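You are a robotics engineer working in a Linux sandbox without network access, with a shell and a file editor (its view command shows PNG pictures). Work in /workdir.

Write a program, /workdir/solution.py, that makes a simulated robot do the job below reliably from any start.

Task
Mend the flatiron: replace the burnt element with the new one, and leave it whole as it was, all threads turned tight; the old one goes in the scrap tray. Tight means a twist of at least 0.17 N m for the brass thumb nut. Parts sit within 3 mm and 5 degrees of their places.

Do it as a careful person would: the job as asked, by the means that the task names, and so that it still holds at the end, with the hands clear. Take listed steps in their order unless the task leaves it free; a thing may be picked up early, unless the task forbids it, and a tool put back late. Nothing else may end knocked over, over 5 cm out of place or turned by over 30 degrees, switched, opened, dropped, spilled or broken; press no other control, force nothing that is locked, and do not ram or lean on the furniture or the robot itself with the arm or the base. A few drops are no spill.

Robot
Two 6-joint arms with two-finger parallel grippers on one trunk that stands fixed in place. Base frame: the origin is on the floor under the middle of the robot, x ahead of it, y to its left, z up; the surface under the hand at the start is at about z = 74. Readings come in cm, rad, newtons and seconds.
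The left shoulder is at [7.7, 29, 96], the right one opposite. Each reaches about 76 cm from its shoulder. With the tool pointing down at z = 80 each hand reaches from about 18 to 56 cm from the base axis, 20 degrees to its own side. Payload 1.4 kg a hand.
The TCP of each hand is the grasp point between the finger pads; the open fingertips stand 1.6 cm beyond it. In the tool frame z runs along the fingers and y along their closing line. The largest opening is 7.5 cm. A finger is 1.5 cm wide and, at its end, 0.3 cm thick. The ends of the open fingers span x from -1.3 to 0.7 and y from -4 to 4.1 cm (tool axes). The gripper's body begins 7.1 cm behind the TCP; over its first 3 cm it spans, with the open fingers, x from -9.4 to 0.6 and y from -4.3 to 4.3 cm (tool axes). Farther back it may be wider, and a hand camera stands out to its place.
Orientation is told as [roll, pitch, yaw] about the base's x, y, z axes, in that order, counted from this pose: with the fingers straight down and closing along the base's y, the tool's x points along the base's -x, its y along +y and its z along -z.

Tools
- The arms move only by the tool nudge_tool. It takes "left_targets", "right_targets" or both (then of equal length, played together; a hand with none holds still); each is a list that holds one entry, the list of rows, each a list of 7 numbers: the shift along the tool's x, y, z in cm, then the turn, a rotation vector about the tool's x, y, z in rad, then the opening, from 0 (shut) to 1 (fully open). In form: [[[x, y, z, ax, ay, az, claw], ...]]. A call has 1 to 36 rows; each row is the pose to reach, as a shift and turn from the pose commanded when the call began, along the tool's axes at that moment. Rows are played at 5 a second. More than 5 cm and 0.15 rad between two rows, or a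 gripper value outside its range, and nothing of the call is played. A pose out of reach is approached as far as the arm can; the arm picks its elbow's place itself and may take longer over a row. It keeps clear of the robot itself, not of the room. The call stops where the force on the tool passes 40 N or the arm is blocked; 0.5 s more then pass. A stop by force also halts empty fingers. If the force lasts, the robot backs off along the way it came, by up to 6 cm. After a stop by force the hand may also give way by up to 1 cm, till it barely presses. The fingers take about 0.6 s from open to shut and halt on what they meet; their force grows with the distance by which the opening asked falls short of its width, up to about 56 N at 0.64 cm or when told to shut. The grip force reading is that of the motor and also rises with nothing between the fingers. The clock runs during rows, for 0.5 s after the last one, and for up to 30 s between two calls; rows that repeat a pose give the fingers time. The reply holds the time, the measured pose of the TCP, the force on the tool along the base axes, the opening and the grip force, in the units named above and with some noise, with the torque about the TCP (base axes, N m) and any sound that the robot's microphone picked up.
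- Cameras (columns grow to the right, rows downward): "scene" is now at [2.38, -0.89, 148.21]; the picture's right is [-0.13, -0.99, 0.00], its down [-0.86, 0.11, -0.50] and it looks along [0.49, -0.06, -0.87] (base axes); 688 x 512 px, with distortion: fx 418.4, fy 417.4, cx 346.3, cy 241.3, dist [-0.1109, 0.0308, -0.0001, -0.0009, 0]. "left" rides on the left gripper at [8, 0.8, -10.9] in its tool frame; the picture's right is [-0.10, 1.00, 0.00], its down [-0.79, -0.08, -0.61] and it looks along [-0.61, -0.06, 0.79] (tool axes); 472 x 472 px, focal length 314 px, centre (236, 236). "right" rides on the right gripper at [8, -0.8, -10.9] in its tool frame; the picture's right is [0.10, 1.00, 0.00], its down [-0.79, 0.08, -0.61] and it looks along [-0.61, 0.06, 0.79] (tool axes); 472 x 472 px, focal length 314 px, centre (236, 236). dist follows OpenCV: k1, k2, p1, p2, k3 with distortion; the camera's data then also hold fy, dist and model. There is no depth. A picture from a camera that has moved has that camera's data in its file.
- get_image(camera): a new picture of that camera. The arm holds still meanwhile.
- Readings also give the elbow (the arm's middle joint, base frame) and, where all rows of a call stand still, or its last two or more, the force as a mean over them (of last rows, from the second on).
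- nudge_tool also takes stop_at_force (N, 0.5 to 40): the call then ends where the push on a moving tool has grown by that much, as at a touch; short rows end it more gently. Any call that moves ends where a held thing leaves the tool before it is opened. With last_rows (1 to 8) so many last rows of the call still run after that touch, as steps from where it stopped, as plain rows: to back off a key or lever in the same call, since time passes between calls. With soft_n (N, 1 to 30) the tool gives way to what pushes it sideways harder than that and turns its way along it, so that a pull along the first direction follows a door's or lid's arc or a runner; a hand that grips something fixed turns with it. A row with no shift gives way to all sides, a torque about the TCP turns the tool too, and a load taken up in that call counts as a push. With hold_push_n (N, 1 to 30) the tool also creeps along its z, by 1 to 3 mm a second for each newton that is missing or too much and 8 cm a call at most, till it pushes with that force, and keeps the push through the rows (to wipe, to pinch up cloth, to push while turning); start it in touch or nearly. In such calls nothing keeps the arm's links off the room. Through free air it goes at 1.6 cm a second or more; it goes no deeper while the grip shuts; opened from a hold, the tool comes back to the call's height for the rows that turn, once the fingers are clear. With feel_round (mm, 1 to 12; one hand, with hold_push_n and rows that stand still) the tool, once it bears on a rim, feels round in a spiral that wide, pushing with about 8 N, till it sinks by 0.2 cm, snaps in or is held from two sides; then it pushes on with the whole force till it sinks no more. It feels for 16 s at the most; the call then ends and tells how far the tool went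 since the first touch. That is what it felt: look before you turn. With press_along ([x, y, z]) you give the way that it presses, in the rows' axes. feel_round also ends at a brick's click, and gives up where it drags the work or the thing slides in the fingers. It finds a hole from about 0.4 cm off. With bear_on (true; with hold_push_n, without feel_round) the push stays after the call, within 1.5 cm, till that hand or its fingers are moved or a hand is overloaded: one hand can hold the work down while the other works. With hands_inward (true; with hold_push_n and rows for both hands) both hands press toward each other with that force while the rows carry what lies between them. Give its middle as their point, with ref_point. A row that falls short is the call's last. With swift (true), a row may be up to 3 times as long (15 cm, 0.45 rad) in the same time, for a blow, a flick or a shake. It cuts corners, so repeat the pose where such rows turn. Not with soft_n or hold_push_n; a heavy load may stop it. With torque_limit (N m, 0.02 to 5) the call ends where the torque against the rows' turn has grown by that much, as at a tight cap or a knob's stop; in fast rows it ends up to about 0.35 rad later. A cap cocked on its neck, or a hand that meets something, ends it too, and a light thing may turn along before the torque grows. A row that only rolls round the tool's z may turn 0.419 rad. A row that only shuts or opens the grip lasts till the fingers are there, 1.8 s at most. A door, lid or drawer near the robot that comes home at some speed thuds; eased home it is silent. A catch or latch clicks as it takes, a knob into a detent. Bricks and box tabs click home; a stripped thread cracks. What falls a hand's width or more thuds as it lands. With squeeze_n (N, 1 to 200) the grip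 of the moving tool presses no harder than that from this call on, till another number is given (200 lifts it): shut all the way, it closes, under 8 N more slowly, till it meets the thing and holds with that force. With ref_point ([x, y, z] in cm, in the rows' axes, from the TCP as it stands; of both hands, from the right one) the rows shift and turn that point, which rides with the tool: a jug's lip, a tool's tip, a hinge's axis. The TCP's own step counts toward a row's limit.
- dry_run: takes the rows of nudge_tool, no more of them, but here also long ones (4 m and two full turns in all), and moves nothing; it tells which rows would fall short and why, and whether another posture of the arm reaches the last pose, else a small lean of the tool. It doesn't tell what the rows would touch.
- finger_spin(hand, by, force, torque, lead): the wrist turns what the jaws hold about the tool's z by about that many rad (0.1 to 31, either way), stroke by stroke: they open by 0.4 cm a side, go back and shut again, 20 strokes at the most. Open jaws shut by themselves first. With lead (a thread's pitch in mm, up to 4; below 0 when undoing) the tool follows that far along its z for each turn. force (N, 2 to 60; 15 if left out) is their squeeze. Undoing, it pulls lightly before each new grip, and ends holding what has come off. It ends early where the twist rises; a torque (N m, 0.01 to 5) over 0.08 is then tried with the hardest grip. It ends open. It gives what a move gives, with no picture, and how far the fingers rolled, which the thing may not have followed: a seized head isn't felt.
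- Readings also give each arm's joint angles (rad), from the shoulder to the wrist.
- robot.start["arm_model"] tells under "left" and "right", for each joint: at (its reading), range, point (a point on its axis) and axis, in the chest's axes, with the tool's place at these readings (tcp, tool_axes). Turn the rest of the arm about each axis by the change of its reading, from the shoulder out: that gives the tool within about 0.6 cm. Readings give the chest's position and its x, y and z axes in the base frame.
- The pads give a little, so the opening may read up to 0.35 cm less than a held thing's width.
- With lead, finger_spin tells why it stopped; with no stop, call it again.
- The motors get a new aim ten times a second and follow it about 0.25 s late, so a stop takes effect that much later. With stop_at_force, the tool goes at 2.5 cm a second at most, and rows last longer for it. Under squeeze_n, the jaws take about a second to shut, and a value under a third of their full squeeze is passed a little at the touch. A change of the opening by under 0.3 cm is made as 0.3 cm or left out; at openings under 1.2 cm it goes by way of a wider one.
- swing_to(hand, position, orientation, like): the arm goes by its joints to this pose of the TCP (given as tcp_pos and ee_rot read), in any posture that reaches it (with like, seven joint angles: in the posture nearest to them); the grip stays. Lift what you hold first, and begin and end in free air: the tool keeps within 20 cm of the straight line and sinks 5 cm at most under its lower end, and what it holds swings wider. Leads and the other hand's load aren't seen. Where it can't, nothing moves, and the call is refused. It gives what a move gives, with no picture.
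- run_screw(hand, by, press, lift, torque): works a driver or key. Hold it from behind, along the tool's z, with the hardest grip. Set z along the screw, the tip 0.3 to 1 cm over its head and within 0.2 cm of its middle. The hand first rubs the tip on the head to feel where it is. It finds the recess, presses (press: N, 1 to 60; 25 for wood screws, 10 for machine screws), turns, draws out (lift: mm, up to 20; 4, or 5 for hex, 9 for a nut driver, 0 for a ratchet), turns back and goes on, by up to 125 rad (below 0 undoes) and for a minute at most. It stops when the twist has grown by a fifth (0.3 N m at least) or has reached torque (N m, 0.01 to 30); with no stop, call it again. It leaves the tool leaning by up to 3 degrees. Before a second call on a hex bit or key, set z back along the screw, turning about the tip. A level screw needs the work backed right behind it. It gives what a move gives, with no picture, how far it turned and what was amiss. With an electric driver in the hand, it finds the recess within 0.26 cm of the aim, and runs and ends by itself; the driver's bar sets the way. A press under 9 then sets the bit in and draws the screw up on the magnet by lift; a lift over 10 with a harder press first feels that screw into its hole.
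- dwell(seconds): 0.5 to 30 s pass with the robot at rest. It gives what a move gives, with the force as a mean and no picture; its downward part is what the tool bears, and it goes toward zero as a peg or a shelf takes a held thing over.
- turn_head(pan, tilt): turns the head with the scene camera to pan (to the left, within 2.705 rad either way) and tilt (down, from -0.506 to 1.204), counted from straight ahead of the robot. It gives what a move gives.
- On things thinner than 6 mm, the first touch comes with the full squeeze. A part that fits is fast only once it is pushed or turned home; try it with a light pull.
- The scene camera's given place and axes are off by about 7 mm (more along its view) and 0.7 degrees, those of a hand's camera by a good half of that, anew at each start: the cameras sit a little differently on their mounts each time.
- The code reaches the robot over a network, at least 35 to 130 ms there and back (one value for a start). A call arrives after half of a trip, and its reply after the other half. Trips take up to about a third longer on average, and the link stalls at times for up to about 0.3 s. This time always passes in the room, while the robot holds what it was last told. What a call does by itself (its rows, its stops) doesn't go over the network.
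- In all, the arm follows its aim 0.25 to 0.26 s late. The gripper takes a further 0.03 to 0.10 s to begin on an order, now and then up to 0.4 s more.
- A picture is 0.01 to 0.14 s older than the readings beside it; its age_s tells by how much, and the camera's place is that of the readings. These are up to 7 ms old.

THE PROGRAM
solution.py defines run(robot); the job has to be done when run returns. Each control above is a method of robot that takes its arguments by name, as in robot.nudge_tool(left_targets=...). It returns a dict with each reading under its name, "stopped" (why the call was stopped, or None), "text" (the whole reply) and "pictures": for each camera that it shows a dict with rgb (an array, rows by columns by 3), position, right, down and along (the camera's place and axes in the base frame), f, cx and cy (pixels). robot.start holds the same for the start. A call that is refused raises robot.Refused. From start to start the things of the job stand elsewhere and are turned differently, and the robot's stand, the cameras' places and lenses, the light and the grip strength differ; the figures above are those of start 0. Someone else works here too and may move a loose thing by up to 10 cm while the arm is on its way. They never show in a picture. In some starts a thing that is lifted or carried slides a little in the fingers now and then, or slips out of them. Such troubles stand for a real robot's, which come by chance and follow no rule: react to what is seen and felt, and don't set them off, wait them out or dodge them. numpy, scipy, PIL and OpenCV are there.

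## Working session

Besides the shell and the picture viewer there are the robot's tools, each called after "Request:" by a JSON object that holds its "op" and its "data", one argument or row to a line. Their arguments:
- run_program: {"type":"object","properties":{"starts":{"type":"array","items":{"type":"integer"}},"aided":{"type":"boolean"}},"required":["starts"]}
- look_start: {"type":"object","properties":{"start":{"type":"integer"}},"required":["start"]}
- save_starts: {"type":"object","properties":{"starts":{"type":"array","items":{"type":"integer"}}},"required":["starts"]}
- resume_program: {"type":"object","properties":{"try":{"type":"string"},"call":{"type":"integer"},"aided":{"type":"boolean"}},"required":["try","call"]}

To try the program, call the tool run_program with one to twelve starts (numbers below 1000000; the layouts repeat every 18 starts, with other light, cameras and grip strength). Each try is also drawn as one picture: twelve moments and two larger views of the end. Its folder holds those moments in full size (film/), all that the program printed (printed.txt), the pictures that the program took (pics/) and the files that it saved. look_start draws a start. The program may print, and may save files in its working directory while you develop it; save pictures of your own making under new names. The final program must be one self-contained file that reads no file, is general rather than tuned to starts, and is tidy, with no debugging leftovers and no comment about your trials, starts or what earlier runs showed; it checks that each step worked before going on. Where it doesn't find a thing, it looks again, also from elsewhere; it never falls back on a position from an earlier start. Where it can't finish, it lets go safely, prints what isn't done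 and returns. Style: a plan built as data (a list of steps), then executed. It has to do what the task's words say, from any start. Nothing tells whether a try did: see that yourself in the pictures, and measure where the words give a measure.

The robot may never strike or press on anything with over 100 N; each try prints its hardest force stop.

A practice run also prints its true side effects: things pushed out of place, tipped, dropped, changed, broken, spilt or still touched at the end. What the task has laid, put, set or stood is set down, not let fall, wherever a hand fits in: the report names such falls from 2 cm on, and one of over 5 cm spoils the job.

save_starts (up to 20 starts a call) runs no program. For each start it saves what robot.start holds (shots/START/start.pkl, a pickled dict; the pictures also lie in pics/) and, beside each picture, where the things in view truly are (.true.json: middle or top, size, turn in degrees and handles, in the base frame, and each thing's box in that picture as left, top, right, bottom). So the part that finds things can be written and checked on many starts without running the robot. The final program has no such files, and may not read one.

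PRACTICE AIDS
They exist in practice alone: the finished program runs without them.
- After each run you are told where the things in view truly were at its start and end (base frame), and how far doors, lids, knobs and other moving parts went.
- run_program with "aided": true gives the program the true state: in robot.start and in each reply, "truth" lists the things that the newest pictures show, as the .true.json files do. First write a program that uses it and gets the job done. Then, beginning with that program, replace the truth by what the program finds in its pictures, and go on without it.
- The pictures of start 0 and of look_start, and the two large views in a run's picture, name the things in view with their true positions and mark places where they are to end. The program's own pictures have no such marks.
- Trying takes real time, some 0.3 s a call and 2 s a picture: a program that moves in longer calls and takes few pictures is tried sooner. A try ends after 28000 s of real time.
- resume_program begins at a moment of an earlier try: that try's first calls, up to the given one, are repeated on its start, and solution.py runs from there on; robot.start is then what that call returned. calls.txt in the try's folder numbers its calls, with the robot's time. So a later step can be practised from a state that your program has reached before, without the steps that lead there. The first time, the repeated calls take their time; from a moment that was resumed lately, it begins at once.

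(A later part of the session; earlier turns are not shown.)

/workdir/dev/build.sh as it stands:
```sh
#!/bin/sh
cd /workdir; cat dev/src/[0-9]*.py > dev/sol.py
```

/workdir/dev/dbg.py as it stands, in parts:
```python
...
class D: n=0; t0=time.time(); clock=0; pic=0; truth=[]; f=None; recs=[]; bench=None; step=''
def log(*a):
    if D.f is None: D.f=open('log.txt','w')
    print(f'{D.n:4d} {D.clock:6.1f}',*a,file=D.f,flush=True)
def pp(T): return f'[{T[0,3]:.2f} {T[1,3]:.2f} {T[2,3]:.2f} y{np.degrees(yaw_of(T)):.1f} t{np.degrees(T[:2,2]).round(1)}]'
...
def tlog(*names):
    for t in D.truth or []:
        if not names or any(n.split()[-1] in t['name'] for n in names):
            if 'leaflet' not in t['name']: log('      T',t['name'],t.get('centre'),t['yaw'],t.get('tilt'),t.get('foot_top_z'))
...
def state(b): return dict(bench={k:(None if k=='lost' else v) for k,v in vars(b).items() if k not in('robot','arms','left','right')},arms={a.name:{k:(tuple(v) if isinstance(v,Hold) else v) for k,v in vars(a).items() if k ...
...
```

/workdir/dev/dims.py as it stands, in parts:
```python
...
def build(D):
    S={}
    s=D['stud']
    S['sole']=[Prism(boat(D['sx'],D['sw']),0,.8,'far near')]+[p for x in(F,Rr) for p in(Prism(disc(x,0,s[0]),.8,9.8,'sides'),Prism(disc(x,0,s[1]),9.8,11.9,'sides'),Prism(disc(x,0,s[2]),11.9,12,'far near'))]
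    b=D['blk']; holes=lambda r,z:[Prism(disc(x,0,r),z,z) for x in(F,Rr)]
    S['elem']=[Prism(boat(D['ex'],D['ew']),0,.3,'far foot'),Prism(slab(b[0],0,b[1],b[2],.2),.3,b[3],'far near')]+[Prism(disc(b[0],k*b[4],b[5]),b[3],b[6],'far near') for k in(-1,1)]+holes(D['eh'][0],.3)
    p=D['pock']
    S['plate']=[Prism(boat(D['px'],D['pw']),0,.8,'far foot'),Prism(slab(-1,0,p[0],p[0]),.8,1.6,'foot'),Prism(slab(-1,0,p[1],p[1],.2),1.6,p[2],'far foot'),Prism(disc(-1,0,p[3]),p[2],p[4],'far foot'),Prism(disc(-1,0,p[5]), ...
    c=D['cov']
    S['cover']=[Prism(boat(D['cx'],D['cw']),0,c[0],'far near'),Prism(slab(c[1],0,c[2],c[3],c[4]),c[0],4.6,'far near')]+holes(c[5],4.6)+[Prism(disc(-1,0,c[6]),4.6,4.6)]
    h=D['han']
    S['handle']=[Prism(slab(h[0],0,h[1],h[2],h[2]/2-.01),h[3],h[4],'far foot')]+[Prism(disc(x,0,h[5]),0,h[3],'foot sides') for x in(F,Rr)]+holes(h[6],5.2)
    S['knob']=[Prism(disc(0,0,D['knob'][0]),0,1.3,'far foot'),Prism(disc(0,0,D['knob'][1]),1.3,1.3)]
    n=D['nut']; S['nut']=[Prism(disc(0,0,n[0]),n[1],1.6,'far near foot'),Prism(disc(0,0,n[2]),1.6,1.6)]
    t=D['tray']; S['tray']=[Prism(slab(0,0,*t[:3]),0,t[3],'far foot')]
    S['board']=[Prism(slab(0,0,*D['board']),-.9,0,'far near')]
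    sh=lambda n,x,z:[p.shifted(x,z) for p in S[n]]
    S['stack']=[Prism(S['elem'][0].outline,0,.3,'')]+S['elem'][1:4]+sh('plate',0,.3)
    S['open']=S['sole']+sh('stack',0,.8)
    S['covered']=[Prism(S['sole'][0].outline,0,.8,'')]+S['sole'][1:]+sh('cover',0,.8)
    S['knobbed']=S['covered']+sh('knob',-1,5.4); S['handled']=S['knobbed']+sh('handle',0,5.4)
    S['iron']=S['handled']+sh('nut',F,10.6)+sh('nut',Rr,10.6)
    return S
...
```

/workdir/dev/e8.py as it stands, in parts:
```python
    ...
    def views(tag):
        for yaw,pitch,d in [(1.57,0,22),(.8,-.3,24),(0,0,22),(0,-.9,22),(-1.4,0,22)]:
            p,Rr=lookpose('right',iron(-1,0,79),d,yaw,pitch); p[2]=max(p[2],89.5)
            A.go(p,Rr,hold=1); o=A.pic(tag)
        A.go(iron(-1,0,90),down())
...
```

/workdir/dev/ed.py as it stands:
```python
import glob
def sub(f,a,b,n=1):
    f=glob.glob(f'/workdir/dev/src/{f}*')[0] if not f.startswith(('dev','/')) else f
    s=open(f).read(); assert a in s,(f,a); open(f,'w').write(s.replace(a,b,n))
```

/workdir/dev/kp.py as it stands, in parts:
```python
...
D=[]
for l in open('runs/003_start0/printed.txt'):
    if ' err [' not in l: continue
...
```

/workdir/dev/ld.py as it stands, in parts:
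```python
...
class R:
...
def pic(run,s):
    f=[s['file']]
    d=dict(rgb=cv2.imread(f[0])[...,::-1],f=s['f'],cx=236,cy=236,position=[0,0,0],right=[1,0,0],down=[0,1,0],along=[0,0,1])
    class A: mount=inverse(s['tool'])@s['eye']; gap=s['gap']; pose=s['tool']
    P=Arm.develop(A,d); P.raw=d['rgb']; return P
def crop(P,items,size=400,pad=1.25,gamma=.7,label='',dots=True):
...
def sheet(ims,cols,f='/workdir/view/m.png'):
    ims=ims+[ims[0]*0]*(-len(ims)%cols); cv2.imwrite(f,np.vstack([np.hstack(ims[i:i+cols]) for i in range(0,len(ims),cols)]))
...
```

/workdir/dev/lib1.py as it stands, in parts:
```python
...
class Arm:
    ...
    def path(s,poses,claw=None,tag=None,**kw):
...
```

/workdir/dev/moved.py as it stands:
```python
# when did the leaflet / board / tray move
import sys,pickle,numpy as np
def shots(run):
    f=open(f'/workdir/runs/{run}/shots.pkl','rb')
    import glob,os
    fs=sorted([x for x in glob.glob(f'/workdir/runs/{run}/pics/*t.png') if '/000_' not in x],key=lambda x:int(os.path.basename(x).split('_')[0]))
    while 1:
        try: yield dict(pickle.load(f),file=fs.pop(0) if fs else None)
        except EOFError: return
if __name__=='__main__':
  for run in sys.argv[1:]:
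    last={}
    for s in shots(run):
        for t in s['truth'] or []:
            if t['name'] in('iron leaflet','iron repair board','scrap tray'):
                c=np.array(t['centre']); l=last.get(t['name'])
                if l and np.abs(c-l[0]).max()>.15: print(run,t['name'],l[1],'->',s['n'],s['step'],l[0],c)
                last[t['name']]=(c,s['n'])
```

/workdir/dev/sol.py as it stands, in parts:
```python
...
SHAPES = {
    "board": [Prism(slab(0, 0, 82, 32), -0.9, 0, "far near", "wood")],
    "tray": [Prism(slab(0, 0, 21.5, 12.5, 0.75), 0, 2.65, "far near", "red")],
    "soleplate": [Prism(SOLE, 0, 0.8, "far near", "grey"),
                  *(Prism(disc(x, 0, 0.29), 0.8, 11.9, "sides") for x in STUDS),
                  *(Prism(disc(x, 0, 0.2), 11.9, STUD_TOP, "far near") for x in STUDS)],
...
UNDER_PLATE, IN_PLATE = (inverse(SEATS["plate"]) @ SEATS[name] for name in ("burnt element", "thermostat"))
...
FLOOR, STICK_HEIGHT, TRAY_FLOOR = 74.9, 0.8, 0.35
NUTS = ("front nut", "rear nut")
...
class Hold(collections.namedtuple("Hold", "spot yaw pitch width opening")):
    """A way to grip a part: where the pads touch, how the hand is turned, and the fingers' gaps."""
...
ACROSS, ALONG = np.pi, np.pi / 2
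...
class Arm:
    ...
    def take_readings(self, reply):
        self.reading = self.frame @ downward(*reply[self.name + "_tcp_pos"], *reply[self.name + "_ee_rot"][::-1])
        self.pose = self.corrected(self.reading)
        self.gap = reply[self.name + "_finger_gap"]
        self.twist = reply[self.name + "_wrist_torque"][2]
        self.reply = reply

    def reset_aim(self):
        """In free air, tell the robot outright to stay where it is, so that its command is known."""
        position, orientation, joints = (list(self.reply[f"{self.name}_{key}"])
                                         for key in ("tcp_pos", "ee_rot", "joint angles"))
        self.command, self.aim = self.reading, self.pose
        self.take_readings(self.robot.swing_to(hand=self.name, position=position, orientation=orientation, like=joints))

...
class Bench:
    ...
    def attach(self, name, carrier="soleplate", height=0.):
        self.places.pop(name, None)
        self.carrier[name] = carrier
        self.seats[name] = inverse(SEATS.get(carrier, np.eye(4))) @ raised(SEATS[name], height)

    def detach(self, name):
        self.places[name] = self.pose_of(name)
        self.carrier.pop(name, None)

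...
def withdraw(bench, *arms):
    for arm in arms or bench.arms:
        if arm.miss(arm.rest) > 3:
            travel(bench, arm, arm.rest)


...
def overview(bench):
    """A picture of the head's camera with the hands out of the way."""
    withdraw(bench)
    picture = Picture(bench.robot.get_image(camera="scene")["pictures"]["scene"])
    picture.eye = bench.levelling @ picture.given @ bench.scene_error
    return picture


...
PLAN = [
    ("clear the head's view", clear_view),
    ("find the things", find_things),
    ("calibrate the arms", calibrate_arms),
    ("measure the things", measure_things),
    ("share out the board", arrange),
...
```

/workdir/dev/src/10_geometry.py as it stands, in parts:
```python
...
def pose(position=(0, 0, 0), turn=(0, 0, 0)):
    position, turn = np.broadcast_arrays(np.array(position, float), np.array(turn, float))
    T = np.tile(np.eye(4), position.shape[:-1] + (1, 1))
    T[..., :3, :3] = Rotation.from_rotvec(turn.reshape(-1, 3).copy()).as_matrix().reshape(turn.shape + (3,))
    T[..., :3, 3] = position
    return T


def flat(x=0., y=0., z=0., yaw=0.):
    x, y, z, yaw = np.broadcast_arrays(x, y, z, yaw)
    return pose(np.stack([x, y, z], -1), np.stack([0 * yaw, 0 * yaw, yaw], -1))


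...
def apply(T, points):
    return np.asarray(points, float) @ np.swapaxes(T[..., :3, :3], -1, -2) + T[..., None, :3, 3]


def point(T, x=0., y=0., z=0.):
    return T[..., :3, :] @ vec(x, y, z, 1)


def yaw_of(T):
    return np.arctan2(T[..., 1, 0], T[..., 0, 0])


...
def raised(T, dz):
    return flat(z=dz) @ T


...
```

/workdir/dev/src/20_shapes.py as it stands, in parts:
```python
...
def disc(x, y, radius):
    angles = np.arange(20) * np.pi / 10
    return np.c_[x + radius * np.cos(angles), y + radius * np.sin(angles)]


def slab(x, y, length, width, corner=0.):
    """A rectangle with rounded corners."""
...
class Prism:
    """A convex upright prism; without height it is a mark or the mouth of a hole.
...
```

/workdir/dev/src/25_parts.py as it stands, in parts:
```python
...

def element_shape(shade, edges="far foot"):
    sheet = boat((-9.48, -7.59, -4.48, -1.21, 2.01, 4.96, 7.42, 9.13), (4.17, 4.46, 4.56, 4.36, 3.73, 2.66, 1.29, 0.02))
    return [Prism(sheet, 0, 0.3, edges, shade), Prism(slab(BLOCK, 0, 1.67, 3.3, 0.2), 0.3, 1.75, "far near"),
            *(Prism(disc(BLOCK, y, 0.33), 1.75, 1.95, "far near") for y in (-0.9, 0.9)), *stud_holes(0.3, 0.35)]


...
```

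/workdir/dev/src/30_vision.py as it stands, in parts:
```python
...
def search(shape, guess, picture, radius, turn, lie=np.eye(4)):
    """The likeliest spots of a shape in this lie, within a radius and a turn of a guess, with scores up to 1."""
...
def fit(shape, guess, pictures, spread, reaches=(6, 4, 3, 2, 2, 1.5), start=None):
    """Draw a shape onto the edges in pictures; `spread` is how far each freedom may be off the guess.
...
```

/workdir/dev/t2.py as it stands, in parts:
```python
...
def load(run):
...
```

```bash
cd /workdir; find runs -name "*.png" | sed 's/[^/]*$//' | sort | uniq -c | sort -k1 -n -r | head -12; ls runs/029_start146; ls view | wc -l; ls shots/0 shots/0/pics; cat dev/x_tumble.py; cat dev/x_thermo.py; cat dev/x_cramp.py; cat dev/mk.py
```

```text
     27 runs/008_start0/
     24 runs/009_start0/
      9 runs/007_start0/
      8 runs/013_start0/
      7 runs/010_start0/
      6 runs/014_start0/
      6 runs/006_start0/
      3 runs/015_start0/
      3 runs/012_start0/
      3 runs/011_start0/
      1 runs/030_start152/
      1 runs/030_start151/
calls.txt
film.png
printed.txt
solution.py
8
shots/0:
pics
start.pkl

shots/0/pics:
000_left.json
000_left.png
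000_left.true.json
000_right.json
000_right.png
000_right.true.json
000_scene.json
000_scene.png
000_scene.true.json

def tumble(bench):
    n='front nut'; k=1+int(abs(bench.robot.start['left_tcp_pos'][0]*100))%3; log('TUMBLE',k)
    try:
        for now in range(k):
            spots = free_spots(bench, n)
            ease = np.min([grip_eases(bench, n, spots @ lie) for lie in NUT_LIES[[now, now + 1]]], axis=0).max(0)
            carry(bench, n, spots[np.argmax(ease - 0.02 * apart(spots, bench.spots[n]))] @ NUT_LIES[now + 1], NUT_LIES[now])
    except Trouble: recover(bench)
    log('TUMBLED'); bench.places[n]=level(bench.places[n],FLOOR)@flat(1.5,1); bench.lost=bench.right,n
def tumble_once(bench):
    if not getattr(D,'tumbled',0): D.tumbled=1; tumble(bench)
    recover(bench)
PLAN[19:22]=[PLAN[20],PLAN[21],("lay the nut over",tumble_once),PLAN[19]]
TITLES=[s[0] for s in PLAN]+["let go safely"]

PLAN[16:16]=[("take out the thermostat",take_off,"thermostat")]
TITLES=[s[0] for s in PLAN]+["let go safely"]

def cramp(bench):
    n='front nut'; k=1+(int(abs(bench.robot.start['left_tcp_pos'][0]*100))%4==0); log('TUMBLE',k)
    for now in range(k):
        spots = free_spots(bench, n)
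        ease = np.min([grip_eases(bench, n, spots @ lie) for lie in NUT_LIES[[now, now + 1]]], axis=0).max(0)
        carry(bench, n, spots[np.argmax(ease - 0.02 * apart(spots, bench.spots[n]))] @ NUT_LIES[now + 1], NUT_LIES[now])
    # set the iron down hard by the nut
    nut=level(bench.places[n]@flat(z=1.05),FLOOR); iron=bench.places['soleplate']; r=bench.random; best=[]
    xs=r.uniform(-8,5,3000); side=r.choice([-1,1],3000); ys=side*(np.interp(xs,[-10.2,-7.7,-4.4,-1.2,2,5],[4.8,5.23,5.32,5.11,4.48,3.45])+1.9)
    c=nut@flat(yaw=r.uniform(-np.pi,np.pi,3000))@flat(-xs,-ys); c=c[work_ease(bench,'soleplate',c,bench.obstacles('soleplate',n))>0.8][:30]
    for T in c:
        bench.places['soleplate']=T; d=grip_eases(bench,n,bench.places[n][None]).max(); a=grip_eases(bench,n,nut@ALL_ROUND).max(); best.append(min(a,.3)-max(d,-.5))
    bench.places['soleplate']=iron; log('CRAMP',len(c),np.array(best))
    if len(c): carry(bench,'soleplate',c[np.argmax(best)]); locate(bench,bench.right,'soleplate')
def cramp_once(bench):
    if not getattr(D,'tumbled',0):
        D.tumbled=1
        try: cramp(bench)
        except Trouble: recover(bench)
        log('CRAMPED'); n='front nut'; bench.places[n]=level(bench.places[n],FLOOR)@flat(1,0.5); bench.lost=bench.right,n
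    recover(bench)
PLAN[20:23]=[PLAN[21],PLAN[22],("lay the nut over",cramp_once),PLAN[20]]
PLAN[16:16]=[("take out the thermostat",take_off,"thermostat")]
TITLES=[s[0] for s in PLAN]+["let go safely"]
# python dev/mk.py [stop=K] [fail=N] [resume=run:step]  -> solution.py with dev layer
import sys,os,pickle,base64
o=dict(a.split('=') for a in sys.argv[1:]); os.system('sh /workdir/dev/build.sh'); R=None
if 'resume' in o:
    run,k=o['resume'].split(':'); st=pickle.load(open(f'runs/{run}/state{k}.pkl','rb')); start=pickle.load(open(f'runs/{o.get("base",run)}/start.pkl','rb'))
    for c in start['pictures'].values(): c['rgb']=c['rgb'].shape
    R=base64.b64encode(pickle.dumps((st['k'] if 'k' in st else int(k),st,start))); print('resume call',st['n'])
open('solution.py','w').write(open('dev/sol.py').read()+f'\nSTOP={o.get("stop")}; MAXFAIL={o.get("fail",99)}; RESUME={R}\n'+open('dev/dbg.py').read()+(open(o['extra']).read() if 'extra' in o else ''))
```

```bash
cd /workdir; cp solution_029_clean.py solution.py; cat dev/slips.py; for d in runs/0{18,19,20,21,22,23,24,25,26,27,29,30}_*; do grep -H -E "left the tool|has slipped" $d/printed.txt 2>/dev/null | sed -E 's/runs\///; s/\/printed.txt//; s/Couldn.t //; s/: the (right|left) arm was stopped.*//' ; done | awk -F: '{printf "%s:%s | ", $1,$2}' | sed 's/_start/./g'; echo; ls -d runs/0{18,19,20,21,22,23,24,25,26,27,29,30}_* | wc -l
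```

```text
import re,glob
for f in sorted(glob.glob('/workdir/runs/02[0-9]_start*/log.txt')+glob.glob('/workdir/runs/01[789]_start*/log.txt')):
    L=open(f).read().split('\n')
    for i,l in enumerate(L):
        if ' STEP ' in l: step=' '.join(l.split()[4:-1])
        if 'TROUBLE' in l and ('left the tool' in l or 'slipped' in l):
            w=L[i+1].split()+["-"]*9; nxt=next((x for x in L[i+2:] if ' STEP ' in x or ' END ' in x),'')
            print(f.split('/')[-2],step.ljust(28),w[3][-34:].ljust(34),w[7] if len(w)>7 else '','->',' '.join(nxt.split()[2:7]))
018.4:bring the iron within reach | 018.4:take off the handle | 018.4:take off the knob | 018.8:take off the plate | 018.9:take off the cover | 019.17:put the iron back | 019.3:tighten the front nut | 019.3:tighten the rear nut | 019.4:tighten the rear nut | 019.7:tighten the front nut | 020.48:take off the handle | 020.48:take off the cover | 020.48:tighten the front nut | 020.51:take off the handle | 022.77:put the iron back | 022.84:take off the handle | 022.84:put on the plate | 022.89:put on the cover | 023.91:undo the front nut | 023.92:put on the new element | 023.92:put on the new element | 024.110:put on the plate | 024.114:put on the cover | 025.110:take off the handle | 025.110:tighten the front nut | 025.113:put on the plate | 025.121:take off the cover | 025.124:tighten the rear nut | 026.128:take off the plate | 026.132:put on the new element | 027.143:undo the rear nut | 027.143:put on the new element | 027.143:put on the plate | 029.146:undo the rear nut | 029.151:put on the plate | 029.152:take off the plate | 029.152:put on the plate | 030.152:put on the handle | 
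116
```

```bash
cd /workdir; sed -n 272,279p runs/029_start146/calls.txt; echo; sed -n 502,509p runs/029_start151/calls.txt; echo; grep -n -E "TROUBLE|STEP 1[5-9]" runs/022_start89/log.txt | cut -c1-150 | head -8; grep -A14 -m1 "left the tool" runs/022_start89/log.txt | cut -c1-200; python - <<'E'
import pickle
st=pickle.load(open('/workdir/runs/022_start89/state16.pkl','rb')); print(st['n'],st['bench'].keys(),st['bench']['carrier'],st['arms']['right'].keys())
E
```

```text
272 408.4 s nudge_tool
273 409.4 s nudge_tool
274 410.4 s nudge_tool
275 413.2 s nudge_tool
276 414.0 s swing_to
277 414.8 s swing_to
278 416.9 s nudge_tool
279 417.6 s nudge_tool

502 691.7 s nudge_tool
503 692.6 s nudge_tool
504 693.4 s nudge_tool
505 695.8 s nudge_tool
506 696.5 s swing_to
507 697.3 s swing_to
508 700.2 s nudge_tool
509 701.0 s nudge_tool

615: 469  640.1 STEP 15 put on the plate 1565
694: 521  697.6 STEP 16 put on the cover 1712
719: 541  725.6 TROUBLE the right arm was stopped: stopped in row 7 (right hand): the held thing left the tool; the commanded pose is now the measured
768: 574  761.4 TROUBLE the cover is not to be seen
817: 606  796.8 TROUBLE the cover is not to be seen
865: 638  832.4 TROUBLE the cover is not to be seen
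913: 670  868.0 TROUBLE the cover is not to be seen
965: 708  909.2 TROUBLE the cover is not to be seen
 541  725.6    TEXT ['stopped in row 7 (right hand): the held thing left the tool; the commanded pose is now the measured one']
 541  725.6 TROUBLE the right arm was stopped: stopped in row 7 (right hand): the held thing left the tool; the commanded pose is now the measured one
 541  725.6    r hread_on/sight_seat/hover/travel/swing 8 [39.68 -27.08 95.34 y-119.5 t[1.2 1. ]] lag [0. 0. 0.][0. 0. 0.] F [-0.3, 0.1, -0.4] tw 0.0 g 1.28 0.0
 541  725.6 RECOVER
 541  725.6       T soleplate [39.1, -25.9, 80.9] -120.0 0 [74.9, 86.9]
 541  725.6       T new element [39.2, -25.8, 76.6] -121.0 0 [75.7, 77.6]
 541  725.6       T pressure plate [38.6, -26.7, 76.8] -121.0 0 [76.0, 77.6]
 541  725.6       T chrome cover [38.7, -33.4, 80.7] -105.0 55 [71.6, 89.9]
 541  725.6       T red heat knob [51.5, -30.7, 75.5] -87.0 0 [74.9, 76.2]
 541  725.6       T black iron handle [47.4, -38.2, 77.5] -178.0 0 [74.9, 80.1]
 541  725.6       T brass thumb nut [38.7, -0.2, 75.7] -117.0 0 [74.9, 76.5]
 541  725.6       T brass thumb nut [53.8, -23.2, 75.7] -140.0 0 [74.9, 76.5]
 541  725.6       T burnt element [45.7, -51.6, 75.8] -25.0 0 [74.9, 76.8]
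 541  725.6       T scrap None -91.0 None None
 541  725.6       T iron repair board [51.8, -17.1, 74.8] -91.0 0 [74.0, 75.7]
521 dict_keys(['scene_error', 'levelling', 'places', 'spots', 'home', 'lost', 'carrier', 'seats', 'random']) {'new element': 'soleplate', 'plate': 'soleplate'} dict_keys(['name', 'side', 'base', 'frame', 'offsets', 'heading', 'reading', 'pose', 'gap', 'twist', 'reply', 'command', 'aim', 'opening', 'held', 'hold', 'grasp', 'origin', 'load', 'rest', 'given_mount', 'mount'])
```

```bash
cd /workdir; cat runs/029_start152/printed.txt; grep -E "TAKE.*soleplate|STEP (5|23)" runs/030_start152/log.txt; grep -h -E "TAKE.*soleplate" runs/02[1-6]*/log.txt | awk '{print $4,$7,$8}' | sort -k2 -n | uniq -c | tr '\n' ';'; grep -A22 -E "STEP 23" runs/030_start152/log.txt | cut -c1-190 | grep -v " T "
```

```text
Couldn't take off the plate: the right arm was stopped: stopped in row 3 (right hand): the held thing left the tool; the commanded pose is now the measured one.
Couldn't put on the plate: the right arm was stopped: stopped in row 4 (right hand): the held thing left the tool; the commanded pose is now the measured one.
Couldn't put the iron back: the left hand is held up.
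Couldn't put the iron back: the left hand is held up.
Couldn't put the iron back: the left hand is held up.
Couldn't put the iron back: the left hand is held up.
Couldn't put the iron back: the left hand is held up.
Couldn't put the iron back: the left hand is held up.
The iron is mended.
  94  143.1 STEP 5 bring the iron within reach 167
  94  143.1 TAKE right soleplate 3.1 -0.48 2.5
 894 1139.3 STEP 23 put the iron back 1955
 894 1139.3 TAKE right soleplate 3.1 -0.48 2.5
      1 left -0.48 2.5;      1 right -0.48 1.9;      2 right -0.48 2.5;      9 right -0.36 2.5;      1 left -0.24 2.5;      1 right -0.24 1.8;      2 right -0.24 2.4;      9 right -0.24 2.5;      1 right -0.12 2.3;     26 right -0.12 2.5;      1 right 0.0 2.3;     32 right 0.0 2.5;      3 right 0.12 2.5;      1 right 0.24 2.5; 894 1139.3 STEP 23 put the iron back 1955
 894 1139.3 TAKE right soleplate 3.1 -0.48 2.5
 895 1142.0    l k_down_on/travel/withdraw/travel/swing 8 [27.41 41.87 100.00 y-151.5 t[8.6 4.6]] lag [ 0.41 -0.13 -0.  ][-0.  -0.  -0.2] F [1.1, 0.6, -0.5] tw -0.02 g 5.02 0.0
 896 1145.4    r ke/reach_for/look_down_on/travel/swing 14 [27.13 -22.42 91.26 y-123.1 t[14.7 22.7]] lag [ 0.12 -0.14  0.1 ][ 0.2 -0.2 -0.9] F [0.6, -0.3, 0.1] tw -0.01 g 4.44 0.1
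 897 1146.2    r reach_for/look_down_on/glance/snapshot 1 [27.12 -22.42 91.26 y-123.1 t[14.7 22.7]] lag [ 0.11 -0.14  0.1 ][ 0.2 -0.2 -0.9] F [0.1, -1.4, 0.2] tw -0.02 g 4.44 0.1
 898 1146.2 SEE soleplate True [26.64 -22.63 74.92 y-122.2 t[ 0.1 -0.2]] d [-0.09  0.03 -0.05][-0.2  0.2 -0.1] score [0.57 0.43 0.43] share [0.81 0.43 0.53 0.81 0.8 ] view [0.73 0.68 0.73 0.
 899 1147.9    r move/take/reach_for/glide/steer 1 [26.96 -22.15 91.03 y-122.1 t[13.8 22.6]] lag [ 0.07 -0.04 -0.01][ 0.2 -0.1 -0.7] F [0.0, 0.5, 0.7] tw -0.04 g 4.44 0.0
 900 1148.9    r move/take/reach_for/glide/steer 2 [26.89 -22.14 89.18 y-121.7 t[13.7 22.7]] lag [ 0.   -0.    0.04][ 0.1 -0.1 -0.2] F [0.6, -0.4, -0.2] tw 0.01 g 4.44 0.1
 901 1149.9    r move/take/reach_for/glide/steer 2 [26.89 -22.15 87.24 y-121.6 t[13.8 22.7]] lag [-0.06  0.04  0.07][ 0.1 -0.3  0.4] F [-0.7, 0.1, -0.1] tw 0.02 g 4.44 0.1
 902 1150.9    r move/take/reach_for/glide/steer 2 [27.01 -22.15 85.18 y-122.2 t[13.9 22.6]] lag [-0.01  0.1  -0.05][ 0.2 -0.3  0.5] F [-0.1, -0.2, 0.5] tw 0.01 g 4.44 0.0
 903 1151.8    r carry/move/take/grip/set_fingers 1 [27.08 -22.18 85.19 y-122.5 t[14.1 22.5]] lag [ 0.06  0.07 -0.04][ 0.1 -0.3  0.2] F [1.6, 0.5, -0.4] tw 0.03 g 2.55 50.2
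 904 1153.8    r return_iron/carry/move/take/lift 7 [27.13 -22.19 85.37 y-122.4 t[14.3 22.4]] lag [ 0.05 -0.02 -0.12][-0.1 -0.2 -0. ] F [1.7, 0.7, -12.1] tw 0.04 g 2.55 50.7
 905 1154.8    r move/take/lift/glide/steer 2 [26.35 -22.48 86.46 y-123.0 t[12.7 21.7]] lag [-0.71 -0.32 -0.44][-0.9  1.6 -0.1] F [-0.1, -0.9, -15.0] tw 0.02 g 2.55 50.7
 906 1155.8    r move/take/lift/glide/steer 2 [27.21 -22.22 88.25 y-122.2 t[14.2 22.4]] lag [-0.58 -0.36 -0.38][-1.   1.4  0.1] F [-0.3, -0.6, -14.2] tw -0.01 g 2.55 50.4
 907 1155.8 GRASP soleplate d [ 0.11  0.06 -0.05][0.1 0.3 0.4] nom [ 0.14  0.08 -0.19][-0.   0.3  0.3] share [0.77 0.74 0.67 0.76 0.6  0.76 0.72 0.58 0.73 0.68 0.6  0.55 0.77 0.77 0.66 0.76 
 908 1161.4    r _iron/carry/move/set_down/travel/swing 14 [45.69 2.88 88.25 y-98.6 t[ 4.3 25.7]] lag [-0.06 -0.57  0.07][-0.7 -0.1 -0.6] F [-1.7, -0.3, -13.9] tw -0.02 g 2.55 51.1
 909 1161.4 GRASP soleplate d [-0.02 -0.01  0.01][ 0.1 -0.1 -0. ] nom [ 0.12  0.07 -0.19][0.1 0.2 0.3] share [0.69 0.64 0.69 0.69 0.54 0.69 0.63 0.57 0.55 0.61 0.68 0.53 0.7  0.69 0.59 0.69 
 910 1164.8    r carry/move/set_down/lower/steer 3 [45.83 3.37 86.84 y-98.3 t[ 3.8 26. ]] lag [-0.04 -0.65  0.25][-1.1  0.1 -0.8] F [0.3, 0.3, -13.2] tw 0.01 g 2.55 50.7
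 911 1166.1    r carry/move/set_down/lower/steer 3 [45.95 3.57 85.56 y-98.0 t[ 4.  26.6]] lag [ 0.16 -0.53  0.43][-0.9 -0.  -0.7] F [2.5, 2.3, -12.1] tw -0.02 g 2.55 50.6
 912 1167.0    r carry/move/set_down/lower/steer 2 [45.88 3.64 85.40 y-97.7 t[ 4.3 26.9]] lag [ 0.29 -0.34  0.97][-0.3 -0.6 -0.5] F [1.0, 0.6, -6.9] tw 0.01 g 2.55 51.2
```

View /workdir/runs/029_start152/film.png

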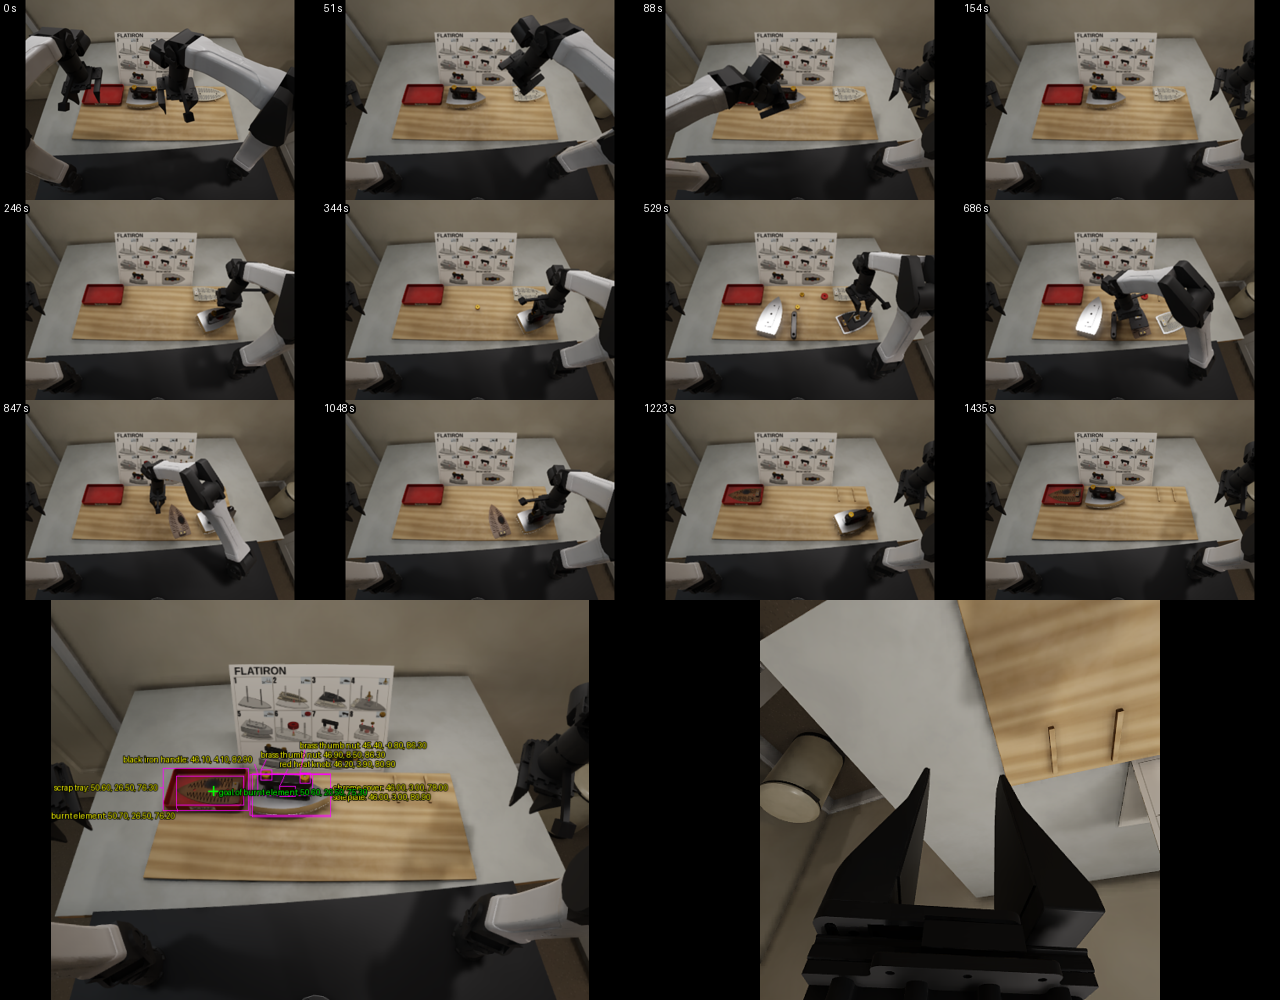

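```bash
cd /workdir; cp -r dev/src dev/src_030; cat > /tmp/e1.py <<'E'
import sys; sys.path.insert(0,'/workdir/dev')
from ed import sub
# ---- parts
sub('25','''# A nut that has fallen stands upright, leans, stands on its rim or lies on its head.
NUT_LIES = np.array([pose((0, 0, height), (0, tilt, 0)) @ flat(z=-1.05)
                     for tilt, height in ((0, 1.05), (0.7, 1.2), (np.pi / 2, 1.2), (np.pi, 0.57))])
''','''# The tilts at which a small part may come to rest, each with the tilt that it is then turned to.
NUT_TUMBLES = {0: 0, 0.7: 0, np.pi / 2: 0.7, np.pi: np.pi / 2}
TUMBLES = {"thermostat": {0: 0, np.pi / 2: 0.45, 1.91: 0.45}, "knob": {0: 0},
           "front nut": NUT_TUMBLES, "rear nut": NUT_TUMBLES}

# The pitches and rolls from which a wide part that leans on something is sought.
LEANS = list(itertools.product((0, -0.2, 0.2), (0, -0.3, 0.3, -0.65, 0.65, -1, 1)))


def lie_of(name, pitch, roll=0.):
    """The pose of a part that is tipped about its middle and touches the ground."""
    corners = np.vstack([prism.corners() for prism in SHAPES[name]])
    T = pose(turn=(roll, pitch, 0)) @ flat(z=-corners[:, 2].max() / 2)
    return raised(T, -apply(T, corners)[:, 2].min())
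''')
sub('25','''    "thermostat": [Hold((0, 0, 1.6), yaw, pitch, 2.8, 4.4) for yaw, pitch in ((ALONG, 0.2), (ACROSS, 0))],''',
'''    "thermostat": [Hold((0, 0, z), yaw, pitch, 2.8, 4.4) for z, yaw, pitch
                   in ((1.6, ALONG, 0.2), (1.6, ACROSS, 0), (0.8, ACROSS, 1.2), (0.8, ACROSS, -1.2))],''')
sub('25','''    "knob": [Hold((0, 0, 0.9), yaw, 0, 3.9, 5.6) for yaw in (ACROSS, ALONG)],''',
'''    "knob": [Hold((0, 0, 0.9), ACROSS - yaw, 0, 3.9, 5.6) for yaw in np.arange(6) * np.pi / 6],''')
sub('30','''    cell = max(size / 45, 0.08, np.linalg.norm(guess[:3, 3] - picture.eye[:3, 3]) / picture.focal[0])''',
'''    cell = max(size / 45, 0.08, np.linalg.norm(guess[:3, 3] - picture.eye[:3, 3]) / picture.focal[0])''')
E
python /tmp/e1.py
cat > dev/x_case.py <<'E'

# resume inside a step of an older try: take the readings of that moment and the places from the truth
TN={'soleplate':('soleplate',0),'chrome cover':('cover',0),'pressure plate':('plate',1.0),'red heat knob':('knob',0),'black iron handle':('handle',-1.25),'burnt element':('burnt element',-.15),'new element':('new element',-.15),'thermostat':('thermostat',0)}
def true_place(t,dx=0): return flat(*t['centre'][:2],FLOOR,np.radians(t['yaw']))@flat(-dx)
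def adopt(b,truth=True):
    b.robot.start['pictures']; real=b.robot.r.start
    for a in b.arms:
        a.take_readings(real); a.command,a.aim=a.reading,a.pose; a.held=None; a.load=0.; a.opening=a.gap
    withdraw(b)
    for a in b.arms: a.reset_aim()
    overview(b); tlog(); nuts=[n for n in NUTS if n in b.places]; out={}
    for t in D.truth:
        if t['name'] in TN and t.get('centre'): n,dx=TN[t['name']]; out[n]=true_place(t,dx)
        elif 'nut' in t['name'] and t['centre'][2]<78 and nuts: out[nuts.pop(0)]=true_place(t)
    for n,T in out.items():
        if truth and n in b.places: log('ADOPT',n,pp(b.places[n]),pp(T)); b.places[n]=T; b.spots[n]=T if n!='soleplate' or 1 else b.spots[n]
    return out
def film(b,name,count,radius,place=None):
    old=b.places.get(name)
    if place is not None: b.places[name]=place
    D.step='film '+name; views(b,b.right,name,count,radius); b.places[name]=old
    if old is None: del b.places[name]
E
cat > dev/x_151d.py <<'E'
def data(b):
    out=adopt(b); b.attach('burnt element','plate'); b.detach('burnt element'); b.places['burnt element']=out['burnt element']
    pickle.dump(state(b),open('stateA.pkl','wb'))
    film(b,'plate',4,1.5); film(b,'thermostat',5,2.5,out['thermostat']); film(b,'thermostat',3,12,out['plate'])
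    for n in NUTS: film(b,n,3,2.5)
    film(b,'cover',2,1.5); film(b,'knob',3,1.5); film(b,'handle',2,1.5)
    withdraw(b); overview(b)
PLAN[15:]=[("data",data)]
TITLES=[s[0] for s in PLAN]+["let go safely"]
E
cat dev/x_case.py dev/x_151d.py > /tmp/x.py; cp -r dev/src /tmp/src_new; rm -r dev/src; cp -r dev/src_030 dev/src; python dev/mk.py resume=030_start151:15 extra=/tmp/x.py fail=0; rm -r dev/src; cp -r /tmp/src_new dev/src; grep -m1 -A12 "STEP 15" runs/030_start151/log.txt | cut -c1-120 | head -3; python - <<'E'
import pickle
s=[*__import__('itertools').islice((lambda f:iter(lambda:pickle.load(f),None))(open('/workdir/runs/030_start151/shots.pkl','rb')),60)]
print({t['name'] for x in s for t in x['truth'] or []})
E
```

```text
resume call 493
 493  666.5 STEP 15 put on the plate 1100
 494  668.6    r on/thread_on/look_down_on/travel/swing 8 [38.03 -24.85 91.17 y149.0 t[-9.5  5.7]] lag [ 0.08  0.25 -0.1
 495  669.4    r thread_on/look_down_on/glance/snapshot 1 [38.03 -24.84 91.16 y148.9 t[-9.6  5.7]] lag [ 0.08  0.26 -0.1
{'iron repair board', 'red heat knob', 'brass thumb nut', 'new element', 'black iron handle', 'scrap tray', 'iron leaflet', 'thermostat', 'soleplate', 'chrome cover', 'scrap'}
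```

Request:
{"op": "resume_program", "data": {
  "try": "029_start151",
  "call": 505,
  "aided": true
}}

```text
start 151: the program ran to its end; ended at 780 s after 81 calls; force stops 0; side effects: none; picture: runs/031_start151/film.png
truly, at the start (base frame, cm): soleplate middle [49.0, -13.1, 80.9], turned -85.0 degrees; new element middle [58.3, -47.9, 76.6], turned -90.0 degrees; chrome cover middle [49.0, -13.1, 78.0], turned -85.0 degrees; red heat knob middle [49.0, -12.1, 80.9], turned -85.0 degrees; black iron handle middle [48.9, -11.9, 82.9], turned -85.0 degrees; brass thumb nut middle [48.5, -7.5, 86.3], turned -85.0 degrees; brass thumb nut middle [49.4, -16.8, 86.3], turned -85.0 degrees; scrap top [57.2, 11.4, 75.3], turned -90.0 degrees; iron repair board middle [48.3, -17.6, 74.8], turned -90.0 degrees; scrap tray middle [57.2, 11.4, 76.3], turned -90.0 degrees
truly, at the end (base frame, cm): soleplate middle [36.2, -25.9, 80.9], turned -116.0 degrees; new element middle [36.3, -25.7, 76.7], turned -116.0 degrees; pressure plate middle [42.4, -15.0, 77.7], turned -159.0 degrees; thermostat middle [54.8, -15.5, 76.0], turned -3.0 degrees; chrome cover middle [50.7, -28.9, 77.2], turned -143.0 degrees; red heat knob middle [34.6, 7.2, 75.5], turned 169.0 degrees; black iron handle middle [40.4, -1.6, 77.5], turned -161.0 degrees; brass thumb nut middle [37.5, -42.6, 75.7], turned -27.0 degrees; brass thumb nut middle [45.1, -39.8, 75.7], turned -140.0 degrees; burnt element middle [49.5, -9.4, 75.8], turned -176.0 degrees; scrap top [57.2, 11.4, 75.3], turned -90.0 degrees; iron repair board middle [48.2, -17.6, 74.8], turned -90.0 degrees
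The iron is mended.
```

```bash
cd /workdir; mkdir -p keep; cp -r runs/031_start151/pics keep/031_start151; ls runs/031_start151/pics | grep png | tr '\n' ' '; grep -E " T |ADOPT" runs/031_start151/log.txt | cut -c1-150 | head -24; diff -r dev/src dev/src_030 | grep -c '^[<>]'
```

```text
555_scene.png 558_right.png 561_right.png 564_right.png 567_right.png 570_right.png 573_right.png 576_right.png 579_right.png 582_right.png 585_right.png 589_right.png 592_right.png 595_right.png 598_right.png 601_right.png 604_right.png 607_right.png 610_right.png 613_right.png 616_right.png 619_right.png 622_right.png 625_right.png 629_right.png 632_right.png 634_scene.png  497  698.5       T soleplate [36.2, -25.9, 80.9] -116.0 0 [74.9, 86.9]
 497  698.5       T new element [36.3, -25.7, 76.7] -116.0 0 [75.7, 77.6]
 497  698.5       T pressure plate [42.4, -15.0, 77.7] -159.0 11 [75.2, 80.3]
 497  698.5       T thermostat [54.8, -15.5, 76.0] -3.0 112 [73.9, 78.1]
 497  698.5       T chrome cover [50.7, -28.9, 77.2] -143.0 0 [74.9, 79.5]
 497  698.5       T red heat knob [34.6, 7.2, 75.5] 169.0 0 [74.9, 76.2]
 497  698.5       T black iron handle [40.4, -1.6, 77.5] -161.0 0 [74.9, 80.1]
 497  698.5       T brass thumb nut [37.5, -42.6, 75.7] -27.0 0 [74.9, 76.5]
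 497  698.5       T brass thumb nut [45.1, -39.8, 75.7] -140.0 0 [74.9, 76.5]
 497  698.5       T burnt element [49.5, -9.4, 75.8] -176.0 0 [74.9, 76.8]
 497  698.5       T scrap None -90.0 None None
 497  698.5       T iron repair board [48.2, -17.6, 74.8] -90.0 0 [74.0, 75.7]
 497  698.5 ADOPT soleplate [37.17 -25.83 75.14 y-121.3 t[0.  0.4]] [36.20 -25.90 74.90 y-116.0 t[0. 0.]]
 497  698.5 ADOPT plate [36.38 -7.00 75.19 y-110.3 t[-0.2 -0.1]] [43.33 -14.64 74.90 y-159.0 t[0. 0.]]
 497  698.5 ADOPT cover [39.01 -52.85 75.02 y-139.2 t[-0.2  0.1]] [50.70 -28.90 74.90 y-143.0 t[0. 0.]]
 497  698.5 ADOPT knob [38.01 10.94 74.85 y-19.5 t[-0.  -0.1]] [34.60 7.20 74.90 y169.0 t[0. 0.]]
 497  698.5 ADOPT handle [52.97 -13.96 75.04 y-62.8 t[-1.1 -0.3]] [39.22 -2.01 74.90 y-161.0 t[0. 0.]]
 497  698.5 ADOPT front nut [57.12 -25.29 75.01 y166.5 t[-0.2  0.1]] [37.50 -42.60 74.90 y-27.0 t[0. 0.]]
 497  698.5 ADOPT rear nut [50.62 -56.52 74.86 y-9.9 t[ 0. -0.]] [45.10 -39.80 74.90 y-140.0 t[0. 0.]]
 497  698.5 ADOPT burnt element [37.14 -4.94 74.90 y-110.3 t[-0.2 -0.1]] [49.35 -9.41 74.90 y-176.0 t[0. 0.]]
22
```

```bash
cd /workdir; cat > dev/mkold.sh <<'E'
# build with the sources of dev/src_030
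cd /workdir; rm -rf /tmp/src_new; cp -r dev/src /tmp/src_new; rm -r dev/src; cp -r dev/src_030 dev/src; python dev/mk.py "$@"; rm -r dev/src; cp -r /tmp/src_new dev/src
E
cat > dev/x_146d.py <<'E'
def data(b):
    b.detach('rear nut'); out=adopt(b); t=[t for t in D.truth if 'nut' in t['name'] and t['centre'][2]>78][0]
    T=true_place(t); pickle.dump(state(b),open('stateA.pkl','wb'))
    film(b,'rear nut',3,2.5,T); film(b,'rear nut',3,2.5,T@flat(2,2)); film(b,'rear nut',3,12,T@flat(-2,3))
    film(b,'front nut',3,2.5)
    withdraw(b); overview(b); raise KeyboardInterrupt
PLAN[7:]=[("data",data)]
TITLES=[s[0] for s in PLAN]+["let go safely"]
E
cat dev/x_case.py dev/x_146d.py > /tmp/x.py; sh dev/mkold.sh resume=030_start146:7 extra=/tmp/x.py fail=0
```

```text
resume call 204
```

Request:
{"op": "resume_program", "data": {
  "try": "029_start146",
  "call": 275,
  "aided": true
}}

```text
start 146: the program ran to its end; ended at 456 s after 41 calls; force stops 0; side effects: none; picture: runs/032_start146/film.png
truly, at the start (base frame, cm): soleplate middle [38.6, -1.7, 80.9], turned -89.0 degrees; new element middle [44.7, -38.4, 76.6], turned -89.0 degrees; chrome cover middle [38.6, -1.7, 78.0], turned -89.0 degrees; red heat knob middle [38.5, -0.8, 80.9], turned -89.0 degrees; black iron handle middle [38.5, -0.5, 82.9], turned -89.0 degrees; brass thumb nut middle [38.5, 3.9, 86.3], turned -89.0 degrees; brass thumb nut middle [38.6, -5.5, 86.3], turned -89.0 degrees; scrap top [42.3, 20.9, 75.3], turned -89.0 degrees; iron repair board middle [34.0, -8.3, 74.8], turned -89.0 degrees; scrap tray middle [42.3, 20.9, 76.3], turned -89.0 degrees; iron leaflet middle [59.7, -7.7, 87.3], turned -89.0 degrees
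truly, at the end (base frame, cm): soleplate middle [27.5, -16.8, 80.9], turned -90.0 degrees; new element middle [44.7, -38.4, 76.6], turned -89.0 degrees; chrome cover middle [27.4, -16.8, 78.0], turned -90.0 degrees; red heat knob middle [27.4, -15.9, 80.9], turned -90.0 degrees; black iron handle middle [27.4, -15.6, 82.9], turned -90.0 degrees; brass thumb nut middle [25.8, -23.8, 79.9], turned -24.0 degrees; brass thumb nut middle [37.1, 4.2, 75.7], turned 59.0 degrees; scrap top [42.3, 20.9, 75.3], turned -89.0 degrees; scrap tray middle [42.3, 20.9, 76.3], turned -89.0 degrees; iron repair board middle [34.0, -8.3, 74.8], turned -89.0 degrees
dev stop at film front nut
```

```bash
cd /workdir; cp -r runs/032_start146/pics keep/032_start146; cat > dev/x_89d.py <<'E'
def data(b):
    b.seats['thermostat']=IN_PLATE; b.carrier['thermostat']='plate'; out=adopt(b); pickle.dump(state(b),open('stateA.pkl','wb'))
    film(b,'cover',4,1.5); film(b,'cover',4,1.5,b.places['soleplate']); film(b,'cover',3,12)
    withdraw(b); overview(b); raise KeyboardInterrupt
PLAN[16:]=[("data",data)]
TITLES=[s[0] for s in PLAN]+["let go safely"]
E
cat dev/x_case.py dev/x_89d.py > /tmp/x.py; sh dev/mkold.sh resume=022_start89:16 extra=/tmp/x.py fail=0; sed -n 540,543p runs/022_start89/calls.txt
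```

```text
resume call 521
540 722.9 s get_image
541 725.6 s nudge_tool
542 726.4 s nudge_tool
543 729.8 s nudge_tool
```

Request:
{"op": "resume_program", "data": {
  "try": "022_start89",
  "call": 542,
  "aided": true
}}

```text
refused: try: one of 029_start145, 029_start154, 029_start153, 029_start150, 029_start149, 029_start152, 030_start152, 030_start151, 030_start146, 030_start150, 031_start151, 032_start146
```

```bash
cd /workdir; sed -i 's/np.pi \/ 2: 0.45, 1.91: 0.45/np.pi \/ 2: 0.45, 1.95: 0.45/' dev/src/25_parts.py; sed -i "s#glob.glob(f'/workdir/runs/{run}/pics/\*t.png')#(glob.glob(f'/workdir/keep/{run}/*t.png') or glob.glob(f'/workdir/runs/{run}/pics/*t.png'))#" dev/moved.py; sh dev/build.sh; cat > dev/t50.py <<'E'
from ld import *
run='031_start151'; S=list(shots(run)); print([(i,s['step'][5:]) for i,s in enumerate(S)])
T0=flat(54.8,-15.5,FLOOR,np.radians(177))
SH=[Prism(disc(0,0,1.0),1.4,1.7,"far foot","brass"),Prism(disc(0,0,.33),1.7,4.3,"far sides"),Prism(slab(0,0,2.8,2.8),0,1.4)]
ims=[]
for s in S[4:12]:
    P=pic(run,s); lie=lie_of('thermostat',1.95); t=time.time() if 0 else 0
    c=search(SH,T0,P,4,np.pi,lie); R=[fit(SH,T@lie,[P],np.repeat([.3,.01],3),(12,8,6,4,3,2)) for _,T in c]
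    print(np.array([a for a,_ in c]),np.array([r[1] for r in R]),[point(r[0],z=2.15) for r in R][0],np.degrees(yaw_of(c[0][1])).round())
    k=np.argmax([r[1] for r in R]); ims.append(crop(P,[(SH,R[k][0])],380,1.6))
sheet(ims,4)
E
cd dev; time python t50.py
```

```text
[(0, 'plate'), (1, 'plate'), (2, 'plate'), (3, 'plate'), (4, 'thermostat'), (5, 'thermostat'), (6, 'thermostat'), (7, 'thermostat'), (8, 'thermostat'), (9, 'thermostat'), (10, 'thermostat'), (11, 'thermostat'), (12, 'front nut'), (13, 'front nut'), (14, 'front nut'), (15, 'rear nut'), (16, 'rear nut'), (17, 'rear nut'), (18, 'cover'), (19, 'cover'), (20, 'knob'), (21, 'knob'), (22, 'knob'), (23, 'handle'), (24, 'handle')]Traceback (most recent call last):
  File "/workdir/dev/t50.py", line 8, in <module>
    c=search(SH,T0,P,4,np.pi,lie); R=[fit(SH,T@lie,[P],np.repeat([.3,.01],3),(12,8,6,4,3,2)) for _,T in c]
  File "/workdir/dev/sol.py", line 454, in search
    score = 0.7 * outline.real / len(chosen) + 0.3 * sum(faces) / max(len(faces), 1)
            ~~~~~~~~~~~~~~~~~~~^~~~~~~~~~~~~
ZeroDivisionError: float division by zero

real	0m0.661s
user	0m0.698s
sys	0m0.078s
```

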